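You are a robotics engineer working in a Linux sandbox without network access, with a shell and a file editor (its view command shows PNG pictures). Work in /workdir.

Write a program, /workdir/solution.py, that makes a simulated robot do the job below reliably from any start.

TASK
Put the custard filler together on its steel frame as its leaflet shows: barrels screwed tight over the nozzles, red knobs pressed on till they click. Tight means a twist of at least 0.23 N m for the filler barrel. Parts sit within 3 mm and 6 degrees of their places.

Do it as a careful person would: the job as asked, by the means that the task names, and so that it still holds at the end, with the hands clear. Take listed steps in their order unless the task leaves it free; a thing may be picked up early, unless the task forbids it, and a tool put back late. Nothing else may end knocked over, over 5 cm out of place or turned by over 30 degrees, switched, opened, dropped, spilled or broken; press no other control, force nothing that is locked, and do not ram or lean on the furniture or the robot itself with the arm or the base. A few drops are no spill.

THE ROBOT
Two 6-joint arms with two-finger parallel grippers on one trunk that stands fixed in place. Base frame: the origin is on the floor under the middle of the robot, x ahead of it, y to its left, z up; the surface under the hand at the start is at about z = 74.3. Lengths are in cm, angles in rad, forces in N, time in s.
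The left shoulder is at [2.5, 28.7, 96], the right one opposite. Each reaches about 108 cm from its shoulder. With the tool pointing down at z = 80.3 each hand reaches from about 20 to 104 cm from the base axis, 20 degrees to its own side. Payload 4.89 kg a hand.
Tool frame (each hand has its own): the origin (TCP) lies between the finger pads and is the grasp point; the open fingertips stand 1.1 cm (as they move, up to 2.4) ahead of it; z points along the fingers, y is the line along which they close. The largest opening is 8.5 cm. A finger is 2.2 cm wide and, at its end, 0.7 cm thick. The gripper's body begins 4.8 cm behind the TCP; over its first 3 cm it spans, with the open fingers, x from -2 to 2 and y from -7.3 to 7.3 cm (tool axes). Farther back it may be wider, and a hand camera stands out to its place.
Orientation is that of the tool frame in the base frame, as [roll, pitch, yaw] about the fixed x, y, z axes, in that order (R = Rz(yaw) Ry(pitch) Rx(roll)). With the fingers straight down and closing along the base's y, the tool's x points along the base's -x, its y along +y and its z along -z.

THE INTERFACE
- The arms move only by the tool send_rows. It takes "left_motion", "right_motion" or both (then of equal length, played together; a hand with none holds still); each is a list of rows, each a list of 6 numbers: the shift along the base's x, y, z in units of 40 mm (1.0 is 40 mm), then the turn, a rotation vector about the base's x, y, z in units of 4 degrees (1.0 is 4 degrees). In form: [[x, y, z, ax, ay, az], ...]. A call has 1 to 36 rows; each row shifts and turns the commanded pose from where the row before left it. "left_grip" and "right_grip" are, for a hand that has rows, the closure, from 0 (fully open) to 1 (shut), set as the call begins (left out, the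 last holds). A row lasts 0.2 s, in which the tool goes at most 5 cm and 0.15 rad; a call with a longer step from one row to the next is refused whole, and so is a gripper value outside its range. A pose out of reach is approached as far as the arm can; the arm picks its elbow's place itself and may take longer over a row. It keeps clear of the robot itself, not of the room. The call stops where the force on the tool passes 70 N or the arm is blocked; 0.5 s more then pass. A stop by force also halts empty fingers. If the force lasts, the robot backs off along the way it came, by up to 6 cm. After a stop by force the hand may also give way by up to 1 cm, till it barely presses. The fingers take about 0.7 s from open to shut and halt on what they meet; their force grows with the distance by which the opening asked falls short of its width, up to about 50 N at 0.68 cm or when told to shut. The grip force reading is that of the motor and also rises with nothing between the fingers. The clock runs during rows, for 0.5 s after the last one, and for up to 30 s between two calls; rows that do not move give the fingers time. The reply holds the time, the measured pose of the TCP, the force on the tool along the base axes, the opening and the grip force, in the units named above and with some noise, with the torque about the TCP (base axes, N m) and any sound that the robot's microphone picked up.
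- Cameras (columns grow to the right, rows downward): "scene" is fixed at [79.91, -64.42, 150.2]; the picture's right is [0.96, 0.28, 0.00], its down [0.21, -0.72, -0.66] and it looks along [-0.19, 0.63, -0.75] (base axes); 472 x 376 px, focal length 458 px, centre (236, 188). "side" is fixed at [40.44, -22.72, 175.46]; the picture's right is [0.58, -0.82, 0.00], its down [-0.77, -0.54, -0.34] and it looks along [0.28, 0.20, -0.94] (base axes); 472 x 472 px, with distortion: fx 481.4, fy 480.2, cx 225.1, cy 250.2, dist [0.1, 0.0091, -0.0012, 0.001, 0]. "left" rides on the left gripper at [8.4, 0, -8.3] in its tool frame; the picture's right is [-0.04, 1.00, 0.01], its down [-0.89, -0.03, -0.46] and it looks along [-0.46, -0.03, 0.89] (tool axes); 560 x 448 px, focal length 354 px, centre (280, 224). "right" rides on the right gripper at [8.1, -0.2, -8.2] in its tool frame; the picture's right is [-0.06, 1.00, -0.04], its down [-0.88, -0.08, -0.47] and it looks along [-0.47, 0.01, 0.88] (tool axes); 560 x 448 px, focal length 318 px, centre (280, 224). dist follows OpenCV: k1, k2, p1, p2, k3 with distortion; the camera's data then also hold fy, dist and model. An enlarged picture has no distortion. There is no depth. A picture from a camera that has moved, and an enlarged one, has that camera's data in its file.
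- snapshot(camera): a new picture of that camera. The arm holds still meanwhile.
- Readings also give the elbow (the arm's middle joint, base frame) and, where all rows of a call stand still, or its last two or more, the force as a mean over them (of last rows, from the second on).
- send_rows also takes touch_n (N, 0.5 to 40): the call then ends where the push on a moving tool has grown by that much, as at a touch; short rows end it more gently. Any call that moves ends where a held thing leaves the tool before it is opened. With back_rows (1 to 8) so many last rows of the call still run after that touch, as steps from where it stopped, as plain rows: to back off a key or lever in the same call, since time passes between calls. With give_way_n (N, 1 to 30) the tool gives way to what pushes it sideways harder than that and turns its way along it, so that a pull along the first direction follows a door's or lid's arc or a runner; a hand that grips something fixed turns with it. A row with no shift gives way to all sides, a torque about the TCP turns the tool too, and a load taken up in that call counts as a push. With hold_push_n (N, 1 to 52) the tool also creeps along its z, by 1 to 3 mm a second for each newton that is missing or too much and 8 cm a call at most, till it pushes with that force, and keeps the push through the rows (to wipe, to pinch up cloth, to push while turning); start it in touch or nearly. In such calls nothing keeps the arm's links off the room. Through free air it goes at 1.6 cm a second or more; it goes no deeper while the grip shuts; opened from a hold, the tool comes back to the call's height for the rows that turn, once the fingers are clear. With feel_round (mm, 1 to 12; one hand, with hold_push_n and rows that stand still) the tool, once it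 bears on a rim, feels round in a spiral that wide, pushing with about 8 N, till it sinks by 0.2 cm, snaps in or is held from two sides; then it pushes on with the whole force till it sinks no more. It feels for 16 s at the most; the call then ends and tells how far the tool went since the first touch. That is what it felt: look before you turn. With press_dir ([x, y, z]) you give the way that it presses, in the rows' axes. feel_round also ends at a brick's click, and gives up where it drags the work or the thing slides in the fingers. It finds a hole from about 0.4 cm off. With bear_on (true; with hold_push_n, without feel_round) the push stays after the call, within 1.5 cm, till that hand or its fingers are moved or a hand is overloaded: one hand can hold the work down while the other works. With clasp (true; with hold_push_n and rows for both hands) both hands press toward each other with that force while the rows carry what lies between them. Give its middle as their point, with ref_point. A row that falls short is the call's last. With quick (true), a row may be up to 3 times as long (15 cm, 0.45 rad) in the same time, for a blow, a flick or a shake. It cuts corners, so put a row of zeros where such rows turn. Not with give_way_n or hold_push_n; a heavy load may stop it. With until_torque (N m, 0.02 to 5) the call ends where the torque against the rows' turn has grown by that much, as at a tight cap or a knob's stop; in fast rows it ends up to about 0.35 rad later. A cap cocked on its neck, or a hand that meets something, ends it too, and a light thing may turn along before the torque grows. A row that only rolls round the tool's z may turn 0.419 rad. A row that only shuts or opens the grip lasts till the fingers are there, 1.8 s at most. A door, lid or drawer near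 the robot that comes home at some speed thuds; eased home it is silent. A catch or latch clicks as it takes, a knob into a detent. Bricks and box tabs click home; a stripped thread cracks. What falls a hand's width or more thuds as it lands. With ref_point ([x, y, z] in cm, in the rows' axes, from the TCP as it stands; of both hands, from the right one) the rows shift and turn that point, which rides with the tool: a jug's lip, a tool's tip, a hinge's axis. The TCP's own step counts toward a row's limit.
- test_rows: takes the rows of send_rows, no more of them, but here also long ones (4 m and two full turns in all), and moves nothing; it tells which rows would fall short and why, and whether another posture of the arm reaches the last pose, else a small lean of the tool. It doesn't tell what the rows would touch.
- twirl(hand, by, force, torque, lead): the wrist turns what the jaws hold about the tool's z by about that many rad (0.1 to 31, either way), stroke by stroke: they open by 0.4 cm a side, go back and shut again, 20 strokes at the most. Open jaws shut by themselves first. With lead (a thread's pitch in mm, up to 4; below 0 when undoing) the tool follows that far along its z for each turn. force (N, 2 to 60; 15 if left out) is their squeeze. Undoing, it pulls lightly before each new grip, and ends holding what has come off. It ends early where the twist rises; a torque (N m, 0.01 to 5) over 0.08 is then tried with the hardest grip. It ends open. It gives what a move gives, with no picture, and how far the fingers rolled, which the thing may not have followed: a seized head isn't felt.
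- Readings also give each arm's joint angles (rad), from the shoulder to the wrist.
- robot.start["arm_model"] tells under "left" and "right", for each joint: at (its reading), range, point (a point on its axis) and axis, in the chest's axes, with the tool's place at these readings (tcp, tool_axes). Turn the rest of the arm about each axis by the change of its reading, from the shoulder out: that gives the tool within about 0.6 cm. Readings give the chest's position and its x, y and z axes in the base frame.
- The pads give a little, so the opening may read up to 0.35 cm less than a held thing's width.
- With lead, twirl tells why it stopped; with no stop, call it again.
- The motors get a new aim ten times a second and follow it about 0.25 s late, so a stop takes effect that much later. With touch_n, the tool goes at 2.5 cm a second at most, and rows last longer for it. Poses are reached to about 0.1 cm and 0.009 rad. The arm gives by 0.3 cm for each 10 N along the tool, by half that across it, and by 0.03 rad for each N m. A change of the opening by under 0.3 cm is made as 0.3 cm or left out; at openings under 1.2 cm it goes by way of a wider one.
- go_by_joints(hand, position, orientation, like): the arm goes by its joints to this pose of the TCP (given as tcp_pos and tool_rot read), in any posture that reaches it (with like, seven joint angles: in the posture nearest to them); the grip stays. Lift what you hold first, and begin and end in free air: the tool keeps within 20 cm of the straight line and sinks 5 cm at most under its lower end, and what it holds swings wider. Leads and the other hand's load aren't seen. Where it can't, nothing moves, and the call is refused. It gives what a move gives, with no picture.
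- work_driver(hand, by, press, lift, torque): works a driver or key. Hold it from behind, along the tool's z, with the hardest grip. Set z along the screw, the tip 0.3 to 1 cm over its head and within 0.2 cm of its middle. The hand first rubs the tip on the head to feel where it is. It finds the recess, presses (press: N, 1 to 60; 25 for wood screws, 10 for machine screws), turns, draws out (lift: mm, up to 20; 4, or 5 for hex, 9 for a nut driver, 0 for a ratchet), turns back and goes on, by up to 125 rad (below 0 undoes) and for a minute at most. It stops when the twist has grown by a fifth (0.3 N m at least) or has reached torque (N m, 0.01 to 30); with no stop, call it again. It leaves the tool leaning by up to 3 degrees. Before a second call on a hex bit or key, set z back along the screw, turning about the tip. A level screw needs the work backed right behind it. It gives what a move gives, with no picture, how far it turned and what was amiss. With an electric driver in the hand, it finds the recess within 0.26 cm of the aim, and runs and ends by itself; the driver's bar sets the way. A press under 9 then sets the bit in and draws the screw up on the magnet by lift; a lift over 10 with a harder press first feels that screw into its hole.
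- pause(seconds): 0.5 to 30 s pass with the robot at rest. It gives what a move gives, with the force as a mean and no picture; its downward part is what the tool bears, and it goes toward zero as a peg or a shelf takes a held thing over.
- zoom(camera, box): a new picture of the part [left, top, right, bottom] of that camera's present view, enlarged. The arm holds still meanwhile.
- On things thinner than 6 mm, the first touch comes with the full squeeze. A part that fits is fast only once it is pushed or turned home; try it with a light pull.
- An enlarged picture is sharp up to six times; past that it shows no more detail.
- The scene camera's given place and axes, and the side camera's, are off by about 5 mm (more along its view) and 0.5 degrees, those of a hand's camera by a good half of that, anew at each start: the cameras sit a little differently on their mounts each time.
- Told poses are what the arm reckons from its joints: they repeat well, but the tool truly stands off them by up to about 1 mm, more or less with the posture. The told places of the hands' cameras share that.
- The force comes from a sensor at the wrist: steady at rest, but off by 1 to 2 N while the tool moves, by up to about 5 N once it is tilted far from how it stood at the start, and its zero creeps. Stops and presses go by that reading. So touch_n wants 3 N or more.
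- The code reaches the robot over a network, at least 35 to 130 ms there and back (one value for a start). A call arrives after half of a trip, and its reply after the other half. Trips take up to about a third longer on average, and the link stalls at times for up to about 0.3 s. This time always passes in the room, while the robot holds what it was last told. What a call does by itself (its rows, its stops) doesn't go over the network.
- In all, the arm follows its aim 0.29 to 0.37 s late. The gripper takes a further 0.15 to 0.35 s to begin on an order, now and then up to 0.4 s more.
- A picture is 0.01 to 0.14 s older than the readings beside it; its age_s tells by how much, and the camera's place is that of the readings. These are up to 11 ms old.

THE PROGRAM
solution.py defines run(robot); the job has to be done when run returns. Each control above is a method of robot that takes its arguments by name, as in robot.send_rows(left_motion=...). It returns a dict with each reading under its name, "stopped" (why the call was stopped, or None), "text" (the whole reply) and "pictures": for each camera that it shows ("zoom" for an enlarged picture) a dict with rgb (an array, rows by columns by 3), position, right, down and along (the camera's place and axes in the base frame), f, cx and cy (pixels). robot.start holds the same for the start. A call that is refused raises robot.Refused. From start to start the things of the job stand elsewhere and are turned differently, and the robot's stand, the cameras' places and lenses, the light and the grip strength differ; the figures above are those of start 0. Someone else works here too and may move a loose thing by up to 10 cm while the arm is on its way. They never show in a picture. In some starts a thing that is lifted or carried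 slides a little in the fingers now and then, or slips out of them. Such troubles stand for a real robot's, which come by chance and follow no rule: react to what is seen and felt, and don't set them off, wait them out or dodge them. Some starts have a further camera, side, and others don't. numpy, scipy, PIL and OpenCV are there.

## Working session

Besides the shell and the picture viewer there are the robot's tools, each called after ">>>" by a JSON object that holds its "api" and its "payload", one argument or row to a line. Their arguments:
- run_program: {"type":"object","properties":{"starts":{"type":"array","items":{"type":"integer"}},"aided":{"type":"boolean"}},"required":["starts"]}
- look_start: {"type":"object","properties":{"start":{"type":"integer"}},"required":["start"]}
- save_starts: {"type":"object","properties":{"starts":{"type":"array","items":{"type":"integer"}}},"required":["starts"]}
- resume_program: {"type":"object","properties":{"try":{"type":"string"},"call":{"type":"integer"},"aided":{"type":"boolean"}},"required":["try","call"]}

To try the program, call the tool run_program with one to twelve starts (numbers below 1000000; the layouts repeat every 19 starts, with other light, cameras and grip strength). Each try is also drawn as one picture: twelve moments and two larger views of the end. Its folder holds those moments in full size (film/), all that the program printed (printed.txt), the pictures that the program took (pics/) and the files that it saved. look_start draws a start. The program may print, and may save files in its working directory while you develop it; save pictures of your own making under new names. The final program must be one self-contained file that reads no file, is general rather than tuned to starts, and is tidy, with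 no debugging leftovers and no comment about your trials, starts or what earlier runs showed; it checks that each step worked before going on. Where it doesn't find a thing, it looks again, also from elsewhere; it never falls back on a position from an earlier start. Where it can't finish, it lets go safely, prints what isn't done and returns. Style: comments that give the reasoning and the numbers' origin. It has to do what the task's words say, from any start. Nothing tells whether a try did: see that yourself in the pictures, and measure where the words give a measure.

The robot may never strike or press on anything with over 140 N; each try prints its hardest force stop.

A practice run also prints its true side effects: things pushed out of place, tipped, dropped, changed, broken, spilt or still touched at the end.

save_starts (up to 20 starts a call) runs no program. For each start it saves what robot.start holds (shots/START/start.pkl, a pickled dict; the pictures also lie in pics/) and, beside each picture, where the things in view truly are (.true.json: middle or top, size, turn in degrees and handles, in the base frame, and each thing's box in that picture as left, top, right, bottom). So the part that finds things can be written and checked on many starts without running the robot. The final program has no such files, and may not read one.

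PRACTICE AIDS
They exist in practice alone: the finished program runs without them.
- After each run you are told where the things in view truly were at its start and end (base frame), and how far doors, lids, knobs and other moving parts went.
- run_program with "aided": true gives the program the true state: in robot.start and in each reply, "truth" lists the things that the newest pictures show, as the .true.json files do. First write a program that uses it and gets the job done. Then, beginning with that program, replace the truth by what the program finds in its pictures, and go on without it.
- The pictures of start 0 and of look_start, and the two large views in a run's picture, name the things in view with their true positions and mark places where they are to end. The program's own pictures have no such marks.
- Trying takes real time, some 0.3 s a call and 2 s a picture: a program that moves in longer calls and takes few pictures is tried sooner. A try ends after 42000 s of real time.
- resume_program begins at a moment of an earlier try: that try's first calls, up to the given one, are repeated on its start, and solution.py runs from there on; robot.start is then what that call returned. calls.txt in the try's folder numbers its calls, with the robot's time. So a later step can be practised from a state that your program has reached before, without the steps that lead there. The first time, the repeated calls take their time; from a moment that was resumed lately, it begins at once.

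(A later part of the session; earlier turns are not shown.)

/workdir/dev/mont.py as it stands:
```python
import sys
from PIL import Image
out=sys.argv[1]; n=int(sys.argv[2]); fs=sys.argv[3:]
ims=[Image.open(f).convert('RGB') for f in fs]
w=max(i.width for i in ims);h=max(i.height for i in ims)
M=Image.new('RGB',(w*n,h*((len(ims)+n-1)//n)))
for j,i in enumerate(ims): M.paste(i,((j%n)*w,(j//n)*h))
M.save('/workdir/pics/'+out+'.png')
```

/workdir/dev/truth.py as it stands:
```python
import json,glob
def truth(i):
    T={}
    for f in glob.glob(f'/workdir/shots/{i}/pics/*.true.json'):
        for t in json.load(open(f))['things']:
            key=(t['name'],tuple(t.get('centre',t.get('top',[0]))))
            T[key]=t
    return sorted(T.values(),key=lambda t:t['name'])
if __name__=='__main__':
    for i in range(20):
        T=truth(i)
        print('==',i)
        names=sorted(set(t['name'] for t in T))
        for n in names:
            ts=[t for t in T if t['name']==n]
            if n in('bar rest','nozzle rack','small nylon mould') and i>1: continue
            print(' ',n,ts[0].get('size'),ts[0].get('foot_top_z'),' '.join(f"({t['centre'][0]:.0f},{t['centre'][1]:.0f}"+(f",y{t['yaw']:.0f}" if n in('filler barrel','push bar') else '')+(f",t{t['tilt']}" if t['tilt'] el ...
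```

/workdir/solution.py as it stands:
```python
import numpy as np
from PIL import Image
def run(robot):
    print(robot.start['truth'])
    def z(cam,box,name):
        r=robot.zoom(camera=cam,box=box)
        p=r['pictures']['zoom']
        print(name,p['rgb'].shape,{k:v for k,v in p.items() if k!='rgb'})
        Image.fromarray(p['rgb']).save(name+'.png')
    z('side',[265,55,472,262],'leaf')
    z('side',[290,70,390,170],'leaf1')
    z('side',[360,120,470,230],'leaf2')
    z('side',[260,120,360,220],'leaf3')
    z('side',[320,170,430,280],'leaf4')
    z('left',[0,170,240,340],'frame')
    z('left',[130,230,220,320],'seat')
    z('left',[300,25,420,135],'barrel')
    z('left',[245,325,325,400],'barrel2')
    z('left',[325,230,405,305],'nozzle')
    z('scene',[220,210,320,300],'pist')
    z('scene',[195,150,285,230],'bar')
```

View /workdir/pics/a.png

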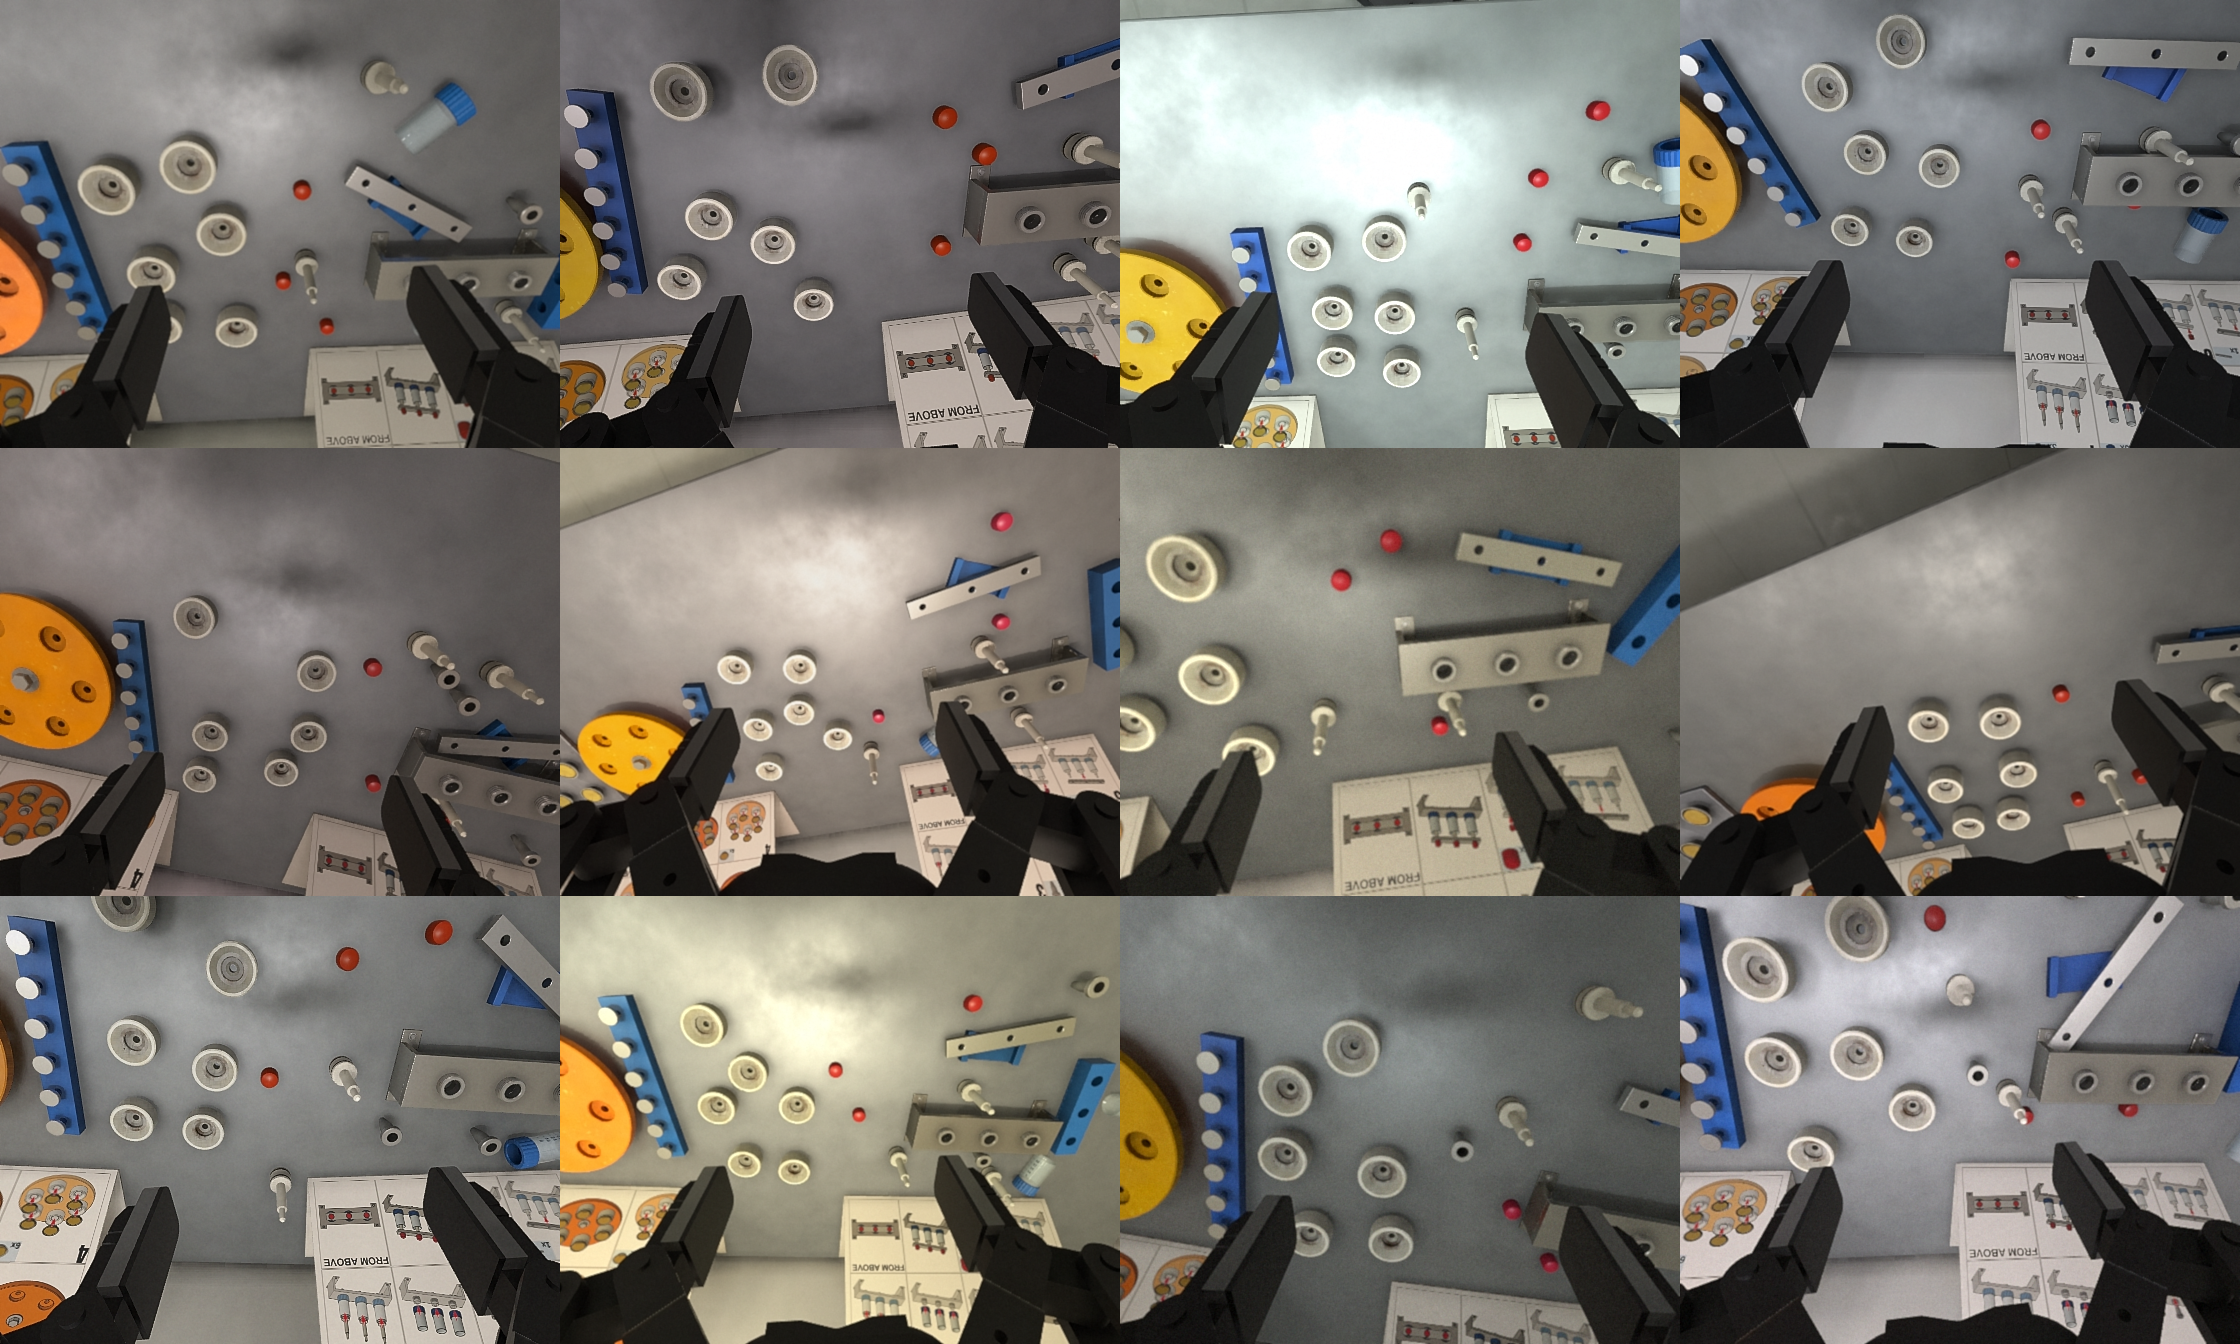

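```bash
cd /workdir; cat > dev/base.py <<'E'
import numpy as np, cv2, pickle
from scipy.spatial.transform import Rotation as Rot
from PIL import Image
np.set_printoptions(precision=3,suppress=True,linewidth=200)
DOWN=np.diag([-1.,1,-1])
def rv(v): return Rot.from_rotvec(v).as_matrix()
def Rz(d): return rv([0,0,np.radians(d)])
def Ry(d): return rv([0,np.radians(d),0])
def Rx(d): return rv([np.radians(d),0,0])
class Arm:
    def __init__(s,robot,name):
        s.robot,s.n=robot,name; s.take(robot.start)
        s.cp=np.array([8.3,0,-8.3]); s.cR=np.array([[0,1,0],[-.885,0,-.465],[-.465,0,.885]]).T
        if name in robot.start.get('pictures',{}): s.mount(robot.start['pictures'][name])
        else: s.mount(robot.snapshot(camera=name)['pictures'][name])
    def mount(s,p):
        s.f=p['f']; s.cp=s.R.T@(p['position']-s.p); s.cR=s.R.T@np.c_[p['right'],p['down'],p['along']]
    def take(s,r):
        s.r=r; s.p=np.array(r[s.n+'_tcp_pos']); s.R=Rot.from_euler('xyz',r[s.n+'_tool_rot']).as_matrix()
        s.w=r[s.n+'_width']; s.F=np.array(r[s.n+'_contact_force']); s.T=np.array(r[s.n+'_ft_torque']); return r
    def say(s,tag=''):
        r=s.r
        extra=[l for l in r['text'].split('\n') if not l.startswith(('left_','right_','chest','time_s'))]
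        print(tag,'t',r['time_s'],s.n,s.p,'rot',np.degrees(Rot.from_matrix(s.R@DOWN.T).as_rotvec()).round(2),'w',s.w,'g',r[s.n+'_grasp_force'],'F',s.F,'T',s.T,r['stopped'],extra)
    def rows(s,rows,grip=None,**k):
        k[s.n+'_motion']=[list(map(float,x)) for x in rows]
        if grip is not None: k[s.n+'_grip']=float(grip)
        return s.take(s.robot.send_rows(**k))
    def move(s,p,R=None,step=4.,ang=8.,grip=None,still=0,**k):
        R=s.R if R is None else R
        d=np.array(p)-s.p; w=np.degrees(Rot.from_matrix(R@s.R.T).as_rotvec())
        n=int(min(36-still,max(1,np.ceil(np.linalg.norm(d)/step),np.ceil(np.linalg.norm(w)/ang))))
        return s.rows([np.r_[d/4/n,w/4/n]]*n+[np.zeros(6)]*still,grip,**k)
    def by(s,d,**k): return s.move(s.p+np.array(d),**k)
    def grip(s,w): return s.rows([np.zeros(6)],np.clip(1-w/8.5,0,1))
    def shot(s,X=None,span=None):
        if X is None:
            r=s.robot.snapshot(camera=s.n); p=r['pictures'][s.n]
        else:
            c=s.cR.T@(s.R.T@(np.array(X)-s.p)-s.cp); u,v=280+s.f*c[0]/c[2],224+s.f*c[1]/c[2]
            h=np.clip(s.f*span/c[2],75,448)/2; w=h*1.25
            u=np.clip(u,w,560-w); v=np.clip(v,h,448-h)
            r=s.robot.zoom(camera=s.n,box=[int(u-w),int(v-h),int(u+w),int(v+h)]); p=r['pictures']['zoom']
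        if s.n+'_tcp_pos' in r: s.take(r)
        p=dict(p); p['tp']=s.p.copy(); p['tR']=s.R.copy(); p['hand']=s.n; p['truth']=r.get('truth')
        return p
    def aim(s,X,R,dist,px=(280,190)):
        d=s.cR@np.array([(px[0]-280)/s.f,(px[1]-224)/s.f,1]); d/=np.linalg.norm(d)
        return np.array(X)-R@(s.cp+d*dist)
def save(p,name):
    Image.fromarray(p['rgb']).save(name+'.png'); pickle.dump({k:v for k,v in p.items() if k!='rgb'},open(name+'.pkl','wb'))
def fixed_zoom(robot,cam,P,X,span):
    c=np.c_[P['right'],P['down'],P['along']].T@(np.array(X)-P['position']); H,W=P['rgb'].shape[:2]
    u,v=P['cx']+P['f']*c[0]/c[2],P['cy']+P['f']*c[1]/c[2]; h=np.clip(P['f']*span/c[2],H/8,H)/2; w=h*W/H
    u=np.clip(u,w,W-w); v=np.clip(v,h,H-h)
    r=robot.zoom(camera=cam,box=[int(u-w),int(v-h),int(u+w),int(v+h)]); p=dict(r['pictures']['zoom']); p['truth']=r.get('truth'); return p
E
cat > dev/e1.py <<'E'
def run(robot):
    L,Rr=Arm(robot,'left'),Arm(robot,'right')
    r=robot.snapshot(camera='left'); print(r['text'],list(r))
    C=np.array([72.5,-5.,81.5])
    for A,home in((L,[55,35,110]),(Rr,[50,-40,112])):
        A.move([A.p[0],A.p[1],108],DOWN); A.say(); print(list(A.r['pictures']))
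        for k,(yaw,tilt,dist) in enumerate([(0,0,24),(0,25,26),(60,0,24),(120,0,26),(0,0,36),(-60,0,24),(-120,0,26)]):
            R=Rz(yaw)@Ry(tilt)@DOWN
            A.move(A.aim(C,R,dist),R,still=2); A.say(f'v{k}')
            save(A.shot(C,17),f'{A.n}_cal{k}'); A.say('  after')
        A.move(home,DOWN); A.say()
    # side views of the parts
    for name,X,yaw in(('noz',[48.8,-9.6,76.6],-20),('pis',[51.2,-17.4,79],0),('knob',[49.6,-27.5,75.3],0)):
        for tilt in(-40,20):
            R=Rz(yaw)@Ry(tilt)@DOWN
            p=Rr.aim(X,R,24); 
            Rr.move(p+[0,0,5],R); Rr.move(p,R,still=2); Rr.say(name)
            save(Rr.shot(X,12 if name=='pis' else 6),f'{name}{tilt}')
    Rr.move([55,-35,112],DOWN)
    X=[58.5,19.3,76.4]
    for yaw,tilt in((35,28),(125,-30),(-55,-30)):
        R=Rz(yaw)@Ry(tilt)@DOWN; p=L.aim(X,R,27)
        L.move([58,19,105],Rz(yaw)@DOWN); L.move(p,R,still=2); L.say('barrel')
        save(L.shot(X,9),f'barrel{yaw}')
    # the gripper as the other hand sees it
    R=Rz(90)@Ry(-60)@DOWN
    Rr.move(Rr.aim([55,15,112],R,45),R); Rr.say()
    for yaw in(0,90):
        L.move([55,15,102],Rz(yaw)@DOWN)
        for w in((8.5,) if yaw==0 else (8.5,5.5,3.5,0)):
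            L.grip(w); L.say('grip')
            p=Rr.shot([55,15,113],30); p['other']=(L.p,L.R); save(p,f'grip{yaw}_{w}')
E
cat dev/base.py dev/e1.py > solution.py
```

```text
(no output)
```

>>> {"api": "run_program", "payload": {
  "starts": [0],
  "aided": true
}}

```text
start 0: the program ran to its end; ended at 111 s after 74 calls; force stops 0; side effects: none; picture: runs/003_start0/film.png
truly, at the start (base frame, cm): push bar middle [62.0, -3.9, 76.4], turned -109.0 degrees; steel nozzle middle [68.7, -20.6, 76.6], turned -10.0 degrees; white piston middle [51.2, -17.4, 79.0], turned -41.0 degrees; steel nozzle middle [48.8, -9.6, 76.6], turned -12.0 degrees; white piston middle [79.4, -18.2, 79.0], turned -101.0 degrees; steel nozzle middle [76.8, 20.6, 76.6], turned -72.0 degrees; white piston middle [79.4, -12.3, 79.0], turned 135.0 degrees; filler barrel middle [58.5, 19.3, 76.4], turned 125.0 degrees; red knob middle [62.0, 12.7, 75.3], turned 157.0 degrees; filler barrel middle [92.2, 12.1, 76.4], turned 12.0 degrees; red knob middle [76.1, -27.8, 75.3], turned -17.0 degrees; filler barrel middle [80.8, 0.5, 76.4], turned 50.0 degrees; red knob middle [49.6, -27.5, 75.3], turned -71.0 degrees; nozzle rack middle [73.9, 13.8, 75.9], turned -127.0 degrees; bar rest middle [63.0, -3.4, 75.1], turned -90.0 degrees; small nylon mould middle [66.1, -36.6, 76.1], turned -120.0 degrees
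truly, at the end (base frame, cm): push bar middle [62.0, -3.9, 76.4], turned -109.0 degrees; steel nozzle middle [68.7, -20.6, 76.6], turned -10.0 degrees; white piston middle [51.2, -17.4, 79.0], turned -41.0 degrees; steel nozzle middle [48.8, -9.6, 76.6], turned -12.0 degrees; white piston middle [79.4, -18.2, 79.0], turned -101.0 degrees; steel nozzle middle [76.8, 20.6, 76.6], turned -72.0 degrees; white piston middle [79.4, -12.3, 79.0], turned 135.0 degrees; filler barrel middle [58.5, 19.3, 76.4], turned 125.0 degrees; red knob middle [62.0, 12.7, 75.3], turned 157.0 degrees; filler barrel middle [92.2, 12.1, 76.4], turned 12.0 degrees; red knob middle [76.1, -27.8, 75.3], turned -17.0 degrees; filler barrel middle [80.8, 0.5, 76.4], turned 50.0 degrees; red knob middle [49.6, -27.5, 75.3], turned -71.0 degrees; nozzle rack middle [73.9, 13.8, 75.9], turned -127.0 degrees; bar rest middle [63.0, -3.4, 75.1], turned -90.0 degrees
-27.74  88.88] rot [-0.02 20.23 -0.36] w 8.5 g 0.0 F [-0.5 -0.1  0.4] T [ 0.03 -0.06  0.01] None ["right joints allow a turn about the tool's z of: [2.967, -2.967]", 'the left forearm leant on something, up to 14 N', 'stops so far: 1']
barrel t 83.7 left [61.68 21.96 95.75] rot [-5.68 19.25 34.29] w 8.5 g 0.0 F [ 0.9  0.1 -0.7] T [-0.06  0.17 -0.01] stopped in row 5 (left hand): the arm was blocked; the commanded pose is now the measured one ["left joints allow a turn about the tool's z of: [3.665, -2.443]", 'the left forearm leant on something, up to 75 N', 'stops so far: 2', 'stopped in row 5 (left hand): the arm was blocked; the commanded pose is now the measured one']
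barrel t 89.3 left [63.64 10.98 89.95] rot [ 32.6  -16.7  121.67] w 8.5 g 0.0 F [-0.2 -0.9 -2.2] T [ 0.25  0.09 -0.04] None ["left joints allow a turn about the tool's z of: [5.585, -0.349]", 'stops so far: 2']
barrel t 91.9 left [62.71 12.53 92.31] rot [ 35.65 -16.68 149.86] w 8.5 g 0.0 F [ 0.8 -0.5 -1.7] T [0.15 0.2  0.02] None ['left hand out of reach, approached as far as the arm can: row 1 (row 1: joint 6 at its end (1 is at the shoulder); short by 0.7 cm and 0.122 rad)', "left joints allow a turn about the tool's z of: [6.109, 0.0]", 'stops so far: 2']
 t 95.8 right [ 55.6  -18.32 121.39] rot [ 46.7  -46.93  80.98] w 8.5 g 0.1 F [2.2 1.5 0. ] T [-0.1   0.16  0.26] None ["right joints allow a turn about the tool's z of: [5.061, -1.047]", 'stops so far: 2']
grip t 101.4 left [ 55.    14.91 101.85] rot [0.09 0.11 0.38] w 8.5 g 0.1 F [ 0.   0.2 -0.9] T [-0.03  0.02 -0.01] None ["left joints allow a turn about the tool's z of: [3.316, -2.793]", 'stops so far: 2']
grip t 105.6 left [ 54.91  15.02 102.03] rot [-0.12 -0.03 89.59] w 8.5 g 0.1 F [ 0.8  0.  -0.4] T [0.   0.12 0.  ] None ["left joints allow a turn about the tool's z of: [4.887, -1.222]", 'stops so far: 2']
grip t 107.3 left [ 54.91  15.02 102.03] rot [-0.16  0.02 90.1 ] w 5.53 g 0.1 F [ 0.7  0.1 -0.2] T [-0.01  0.1  -0.01] None ["left joints allow a turn about the tool's z of: [4.887, -1.222]", 'stops so far: 2']
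grip t 109.0 left [ 54.91  15.02 102.02] rot [-0.16  0.02 90.1 ] w 3.53 g 0.1 F [ 0.4  0.  -0.3] T [ 0.    0.06 -0.01] None ["left joints allow a turn about the tool's z of: [4.887, -1.222]", 'stops so far: 2']
grip t 110.8 left [ 54.91  15.02 102.02] rot [-0.16  0.02 90.1 ] w 0.0 g 36.5 F [ 0.6  0.2 -0.2] T [-0.02  0.09 -0.01] None ["left joints allow a turn about the tool's z of: [4.887, -1.222]", 'stops so far: 2']
```

```bash
cd /workdir/runs/003_start0; grep -v "  after" printed.txt | sed 's/"[a-z]* joints allow[^"]*"//' | cut -c1-260 | head -62; python3 ../../dev/mont.py a 4 noz-40.png noz20.png pis-40.png pis20.png knob-40.png knob20.png barrel35.png barrel125.png grip0_8.5.png grip90_8.5.png grip90_3.5.png grip90_0.png
```

```text
taken ['stopped', 'text', 'taken', 'truth', 'pictures']
 t 1.2 left [ 63.47  13.02 108.03] rot [-0.02  0.   -0.03] w 8.5 g 0.1 F [-0.3  0.2 -0.7] T [-0.04 -0.03 -0.02] None []
[]
v0 t 3.5 left [71.94 -4.46 95.24] rot [-0.02  0.   -0.03] w 8.5 g 0.1 F [-0.4  0.6 -1. ] T [-0.09 -0.06  0.  ] None []
v1 t 5.0 left [75.36 -4.39 95.88] rot [ 0.02 13.92  0.02] w 8.5 g 0.0 F [ 0.6  0.5 -0.8] T [-0.08  0.13  0.04] None ['left hand out of reach, approached as far as the arm can: row 3 (row 3: joint 3 at its end (1 is at the shoulder); short by 1.2 cm and 0.087 r
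v2 t 7.9 left [71.72 -5.24 95.33] rot [ 0.08  0.05 60.02] w 8.5 g 0.2 F [ 0.6  0.  -0.9] T [0.   0.09 0.  ] None []
v3 t 10.9 left [72.68 -6.4  97.15] rot [ -0.23  -0.4  120.01] w 8.5 g 0.1 F [ 0.2  0.7 -1.2] T [-0.1   0.04  0.  ] None []
v4 t 15.4 left [ 67.36  -4.19 106.42] rot [0.03 0.   0.32] w 8.5 g 0.0 F [ 0.5  0.9 -0.4] T [-0.13  0.08  0.  ] None []
v5 t 18.4 left [72.8  -4.24 95.32] rot [  0.29   0.32 -60.08] w 8.5 g 0.0 F [ 0.5  0.1 -0.2] T [-0.02  0.07  0.01] None []
v6 t 21.3 left [73.64 -4.13 97.09] rot [  -0.06   -0.16 -120.01] w 8.5 g 0.0 F [-0.8  0.6 -1. ] T [-0.08 -0.09 -0.01] None []
 t 25.3 left [ 56.99  30.34 108.61] rot [ -0.17  -0.62 -14.01] w 8.5 g 0.1 F [-0.4  0.2 -0.2] T [-0.02 -0.04  0.  ] stopped in row 16 (left hand): the arm was blocked; the commanded pose is now the measured one [, 'the left forearm leant on something, up to 32
 t 26.1 right [ 61.52 -33.97 108.  ] rot [ 0.09 -0.11 -0.03] w 8.5 g 0.0 F [ 0.3 -0.7 -0.4] T [0.1  0.02 0.  ] None [, 'the left forearm leant on something, up to 13 N', 'stops so far: 1']
[]
v0 t 29.1 right [71.67 -5.19 95.61] rot [-0.09  0.11 -0.03] w 8.5 g 0.0 F [ 0.  -0.8 -0.2] T [ 0.11 -0.01 -0.01] None [, 'the left forearm leant on something, up to 11 N', 'stops so far: 1']
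v1 t 31.0 right [76.81 -5.2  96.56] rot [-0.2  20.68  0.  ] w 8.5 g 0.1 F [-0.3 -0.1  0.1] T [ 0.   -0.02 -0.01] None ['right hand out of reach, approached as far as the arm can: row 4 (row 4: the arm is stretched; short by 1.1 cm and 0.07 rad)', , 'the left f
v2 t 33.9 right [72.19 -5.89 95.59] rot [ 0.1   0.26 59.91] w 8.5 g 0.0 F [ 0.6 -0.5  0.1] T [ 0.08  0.08 -0.01] None [, 'the left forearm leant on something, up to 15 N', 'stops so far: 1']
v3 t 36.8 right [73.49 -6.32 97.45] rot [ -0.24  -0.15 120.01] w 8.5 g 0.1 F [-0.4  0.  -0.2] T [-0.01 -0.06 -0.02] None [, 'the left forearm leant on something, up to 13 N', 'stops so far: 1']
v4 t 41.3 right [ 67.27  -5.38 106.76] rot [ 0.32 -0.52  0.02] w 8.5 g 0.2 F [ 0.2 -0.5 -0.8] T [ 0.06  0.01 -0.03] None [, 'the left forearm leant on something, up to 14 N', 'stops so far: 1']
v5 t 44.2 right [71.94 -4.27 95.62] rot [ -0.14   0.43 -60.02] w 8.5 g 0.1 F [-0.7 -0.1  0.3] T [ 0.   -0.11  0.01] None [, 'the left forearm leant on something, up to 12 N', 'stops so far: 1']
v6 t 47.1 right [72.99 -3.48 97.51] rot [   0.18   -0.03 -119.9 ] w 8.5 g 0.1 F [ 0.  -0.2 -0.8] T [ 0.01 -0.02 -0.01] None [, 'the left forearm leant on something, up to 13 N', 'stops so far: 1']
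 t 52.0 right [ 50.05 -39.91 112.04] rot [ 0.09 -0.11 -0.03] w 8.5 g 0.1 F [ 0.3 -0.2 -0.5] T [ 0.03  0.04 -0.01] None [, 'the left forearm leant on something, up to 17 N', 'stops so far: 1']
noz t 56.4 right [39.65 -6.51 86.94] rot [ -6.84 -39.48 -19.07] w 8.5 g 0.1 F [ 0.4 -1.3 -0.6] T [ 0.09 -0.06  0.04] None [, 'the left forearm leant on something, up to 14 N', 'stops so far: 1']
noz t 61.2 right [ 52.51 -11.18  90.18] rot [  3.31  19.94 -19.79] w 8.5 g 0.1 F [ 0.1  0.5 -0.2] T [-0.05  0.04  0.05] None [, 'the left forearm leant on something, up to 13 N', 'stops so far: 1']
pis t 65.4 right [ 41.42 -17.64  89.29] rot [  0.13 -40.11  -0.13] w 8.5 g 0.0 F [ 1.2 -1.1 -0.6] T [0.09 0.02 0.04] None [, 'the left forearm leant on something, up to 15 N', 'stops so far: 1']
pis t 69.4 right [ 55.18 -17.61  92.49] rot [-0.3  20.23 -0.03] w 8.5 g 0.1 F [-0.2  0.   0.1] T [ 0.01 -0.01  0.01] None [, 'the left forearm leant on something, up to 14 N', 'stops so far: 1']
knob t 73.8 right [ 40.69 -27.26  90.73] rot [ -0.09 -37.3    0.24] w 8.5 g 0.0 F [ 0.9 -0.9 -1.2] T [ 0.08 -0.05  0.02] None ["right hand out of reach, approached as far as the arm can: row 1 (row 1: the arm would meet the robot's body; short by 2.6 cm and 0.
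knob t 77.8 right [ 53.6  -27.74  88.88] rot [-0.02 20.23 -0.36] w 8.5 g 0.0 F [-0.5 -0.1  0.4] T [ 0.03 -0.06  0.01] None [, 'the left forearm leant on something, up to 14 N', 'stops so far: 1']
barrel t 83.7 left [61.68 21.96 95.75] rot [-5.68 19.25 34.29] w 8.5 g 0.0 F [ 0.9  0.1 -0.7] T [-0.06  0.17 -0.01] stopped in row 5 (left hand): the arm was blocked; the commanded pose is now the measured one [, 'the left forearm leant on something, up to 75 
barrel t 89.3 left [63.64 10.98 89.95] rot [ 32.6  -16.7  121.67] w 8.5 g 0.0 F [-0.2 -0.9 -2.2] T [ 0.25  0.09 -0.04] None [, 'stops so far: 2']
barrel t 91.9 left [62.71 12.53 92.31] rot [ 35.65 -16.68 149.86] w 8.5 g 0.0 F [ 0.8 -0.5 -1.7] T [0.15 0.2  0.02] None ['left hand out of reach, approached as far as the arm can: row 1 (row 1: joint 6 at its end (1 is at the shoulder); short by 0.7 cm and 0.
 t 95.8 right [ 55.6  -18.32 121.39] rot [ 46.7  -46.93  80.98] w 8.5 g 0.1 F [2.2 1.5 0. ] T [-0.1   0.16  0.26] None [, 'stops so far: 2']
grip t 101.4 left [ 55.    14.91 101.85] rot [0.09 0.11 0.38] w 8.5 g 0.1 F [ 0.   0.2 -0.9] T [-0.03  0.02 -0.01] None [, 'stops so far: 2']
grip t 105.6 left [ 54.91  15.02 102.03] rot [-0.12 -0.03 89.59] w 8.5 g 0.1 F [ 0.8  0.  -0.4] T [0.   0.12 0.  ] None [, 'stops so far: 2']
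grip t 107.3 left [ 54.91  15.02 102.03] rot [-0.16  0.02 90.1 ] w 5.53 g 0.1 F [ 0.7  0.1 -0.2] T [-0.01  0.1  -0.01] None [, 'stops so far: 2']
grip t 109.0 left [ 54.91  15.02 102.02] rot [-0.16  0.02 90.1 ] w 3.53 g 0.1 F [ 0.4  0.  -0.3] T [ 0.    0.06 -0.01] None [, 'stops so far: 2']
grip t 110.8 left [ 54.91  15.02 102.02] rot [-0.16  0.02 90.1 ] w 0.0 g 36.5 F [ 0.6  0.2 -0.2] T [-0.02  0.09 -0.01] None [, 'stops so far: 2']
```

View /workdir/runs/003_start0/film.png

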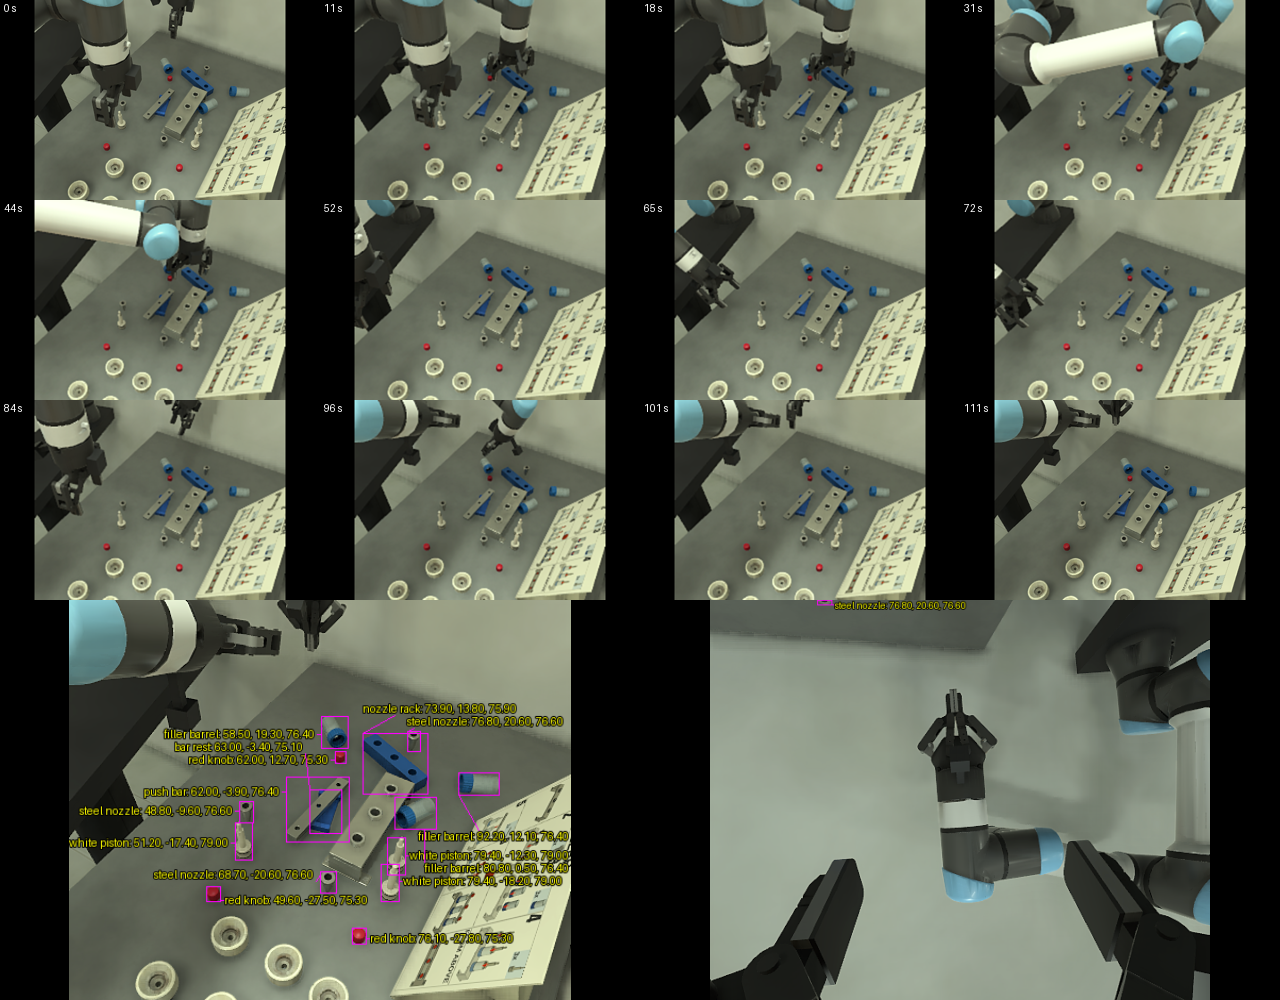

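View /workdir/pics/a.png

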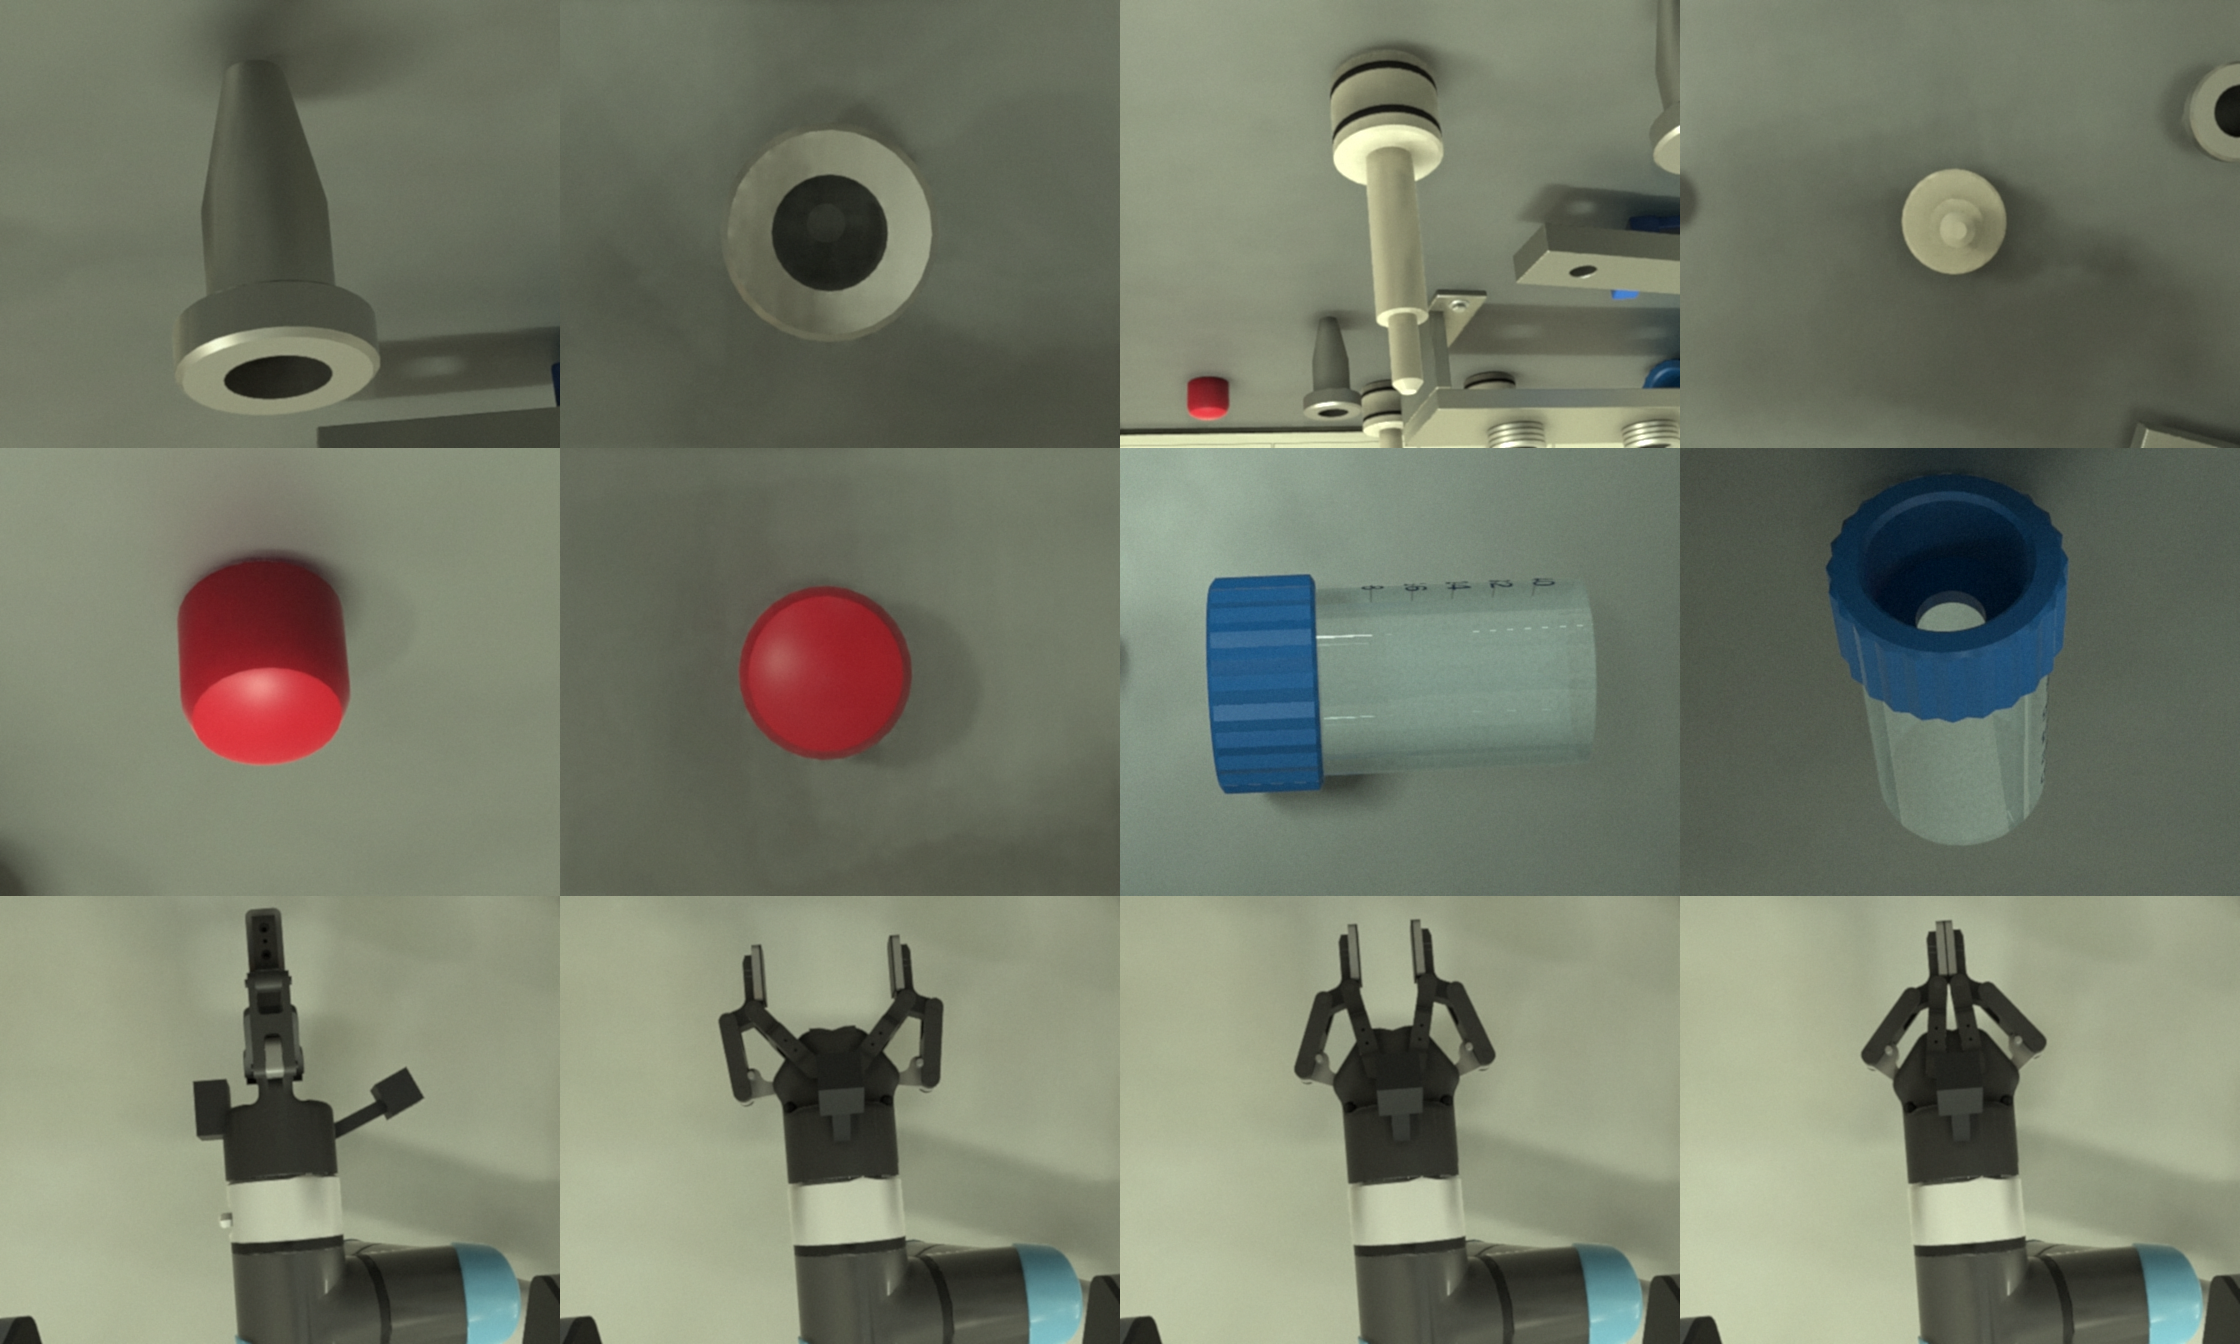

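```bash
cd /workdir; cat > dev/ortho.py <<'E'
import pickle,numpy as np,cv2,sys
sys.path.insert(0,'dev')
from truth import truth
def proj(P,X):
    c=(X-P['position'])@np.c_[P['right'],P['down'],P['along']]
    x,y=c[...,0]/c[...,2],c[...,1]/c[...,2]
    if 'dist' in P:
        k1,k2,p1,p2,k3=P['dist'][:5] if len(P['dist'])>=5 else list(P['dist'])+[0]
        r2=x*x+y*y; g=1+k1*r2+k2*r2**2
        x,y=x*g+2*p1*x*y+p2*(r2+2*x*x),y*g+p1*(r2+2*y*y)+2*p2*x*y
    return np.stack([P['cx']+P['f']*x,P['cy']+P.get('fy',P['f'])*y],-1)
if __name__=='__main__':
  out=[]
  for i in range(20):
    d=pickle.load(open(f'shots/{i}/start.pkl','rb')); T=truth(i)
    z=[t for t in T if t['name']=='white piston'][0]['foot_top_z'][0]
    s=2.6
    xs=135-np.arange(int(135*s))/s; ys=105-np.arange(int(150*s))/s
    X=np.stack(list(np.meshgrid(xs,ys,indexing='ij'))+[np.full((len(xs),len(ys)),z)],-1)
    ims=[]
    for c in('scene','side'):
        P=d['pictures'][c]; uv=proj(P,X).astype('f4')-.5
        ims.append(cv2.remap(P['rgb'],uv[...,0],uv[...,1],cv2.INTER_LINEAR))
    im=np.where(ims[0].sum(2,keepdims=True)>0,ims[0],ims[1]).copy()
    for x in range(0,135,20): cv2.line(im,(0,int((135-x)*s)),(6,int((135-x)*s)),(255,255,0)); cv2.putText(im,str(x),(8,int((135-x)*s)+3),0,.3,(255,255,0))
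    for y in range(-40,105,20): cv2.line(im,(int((105-y)*s),0),(int((105-y)*s),6),(255,255,0)); cv2.putText(im,str(y),(int((105-y)*s)-6,15),0,.3,(255,255,0))
    for h in('left','right'):
        p=d[h+'_tcp_pos']; cv2.circle(im,(int((105-p[1])*s),int((135-p[0])*s)),3,(0,255,0),-1)
    cv2.putText(im,str(i),(360,340),0,.6,(255,0,255),2)
    out.append(im)
  M=np.vstack([np.hstack(out[k:k+5]) for k in range(0,20,5)])
  cv2.imwrite('pics/a.png',M[...,::-1])
E
python3 dev/ortho.py
```

```text
(no output)
```

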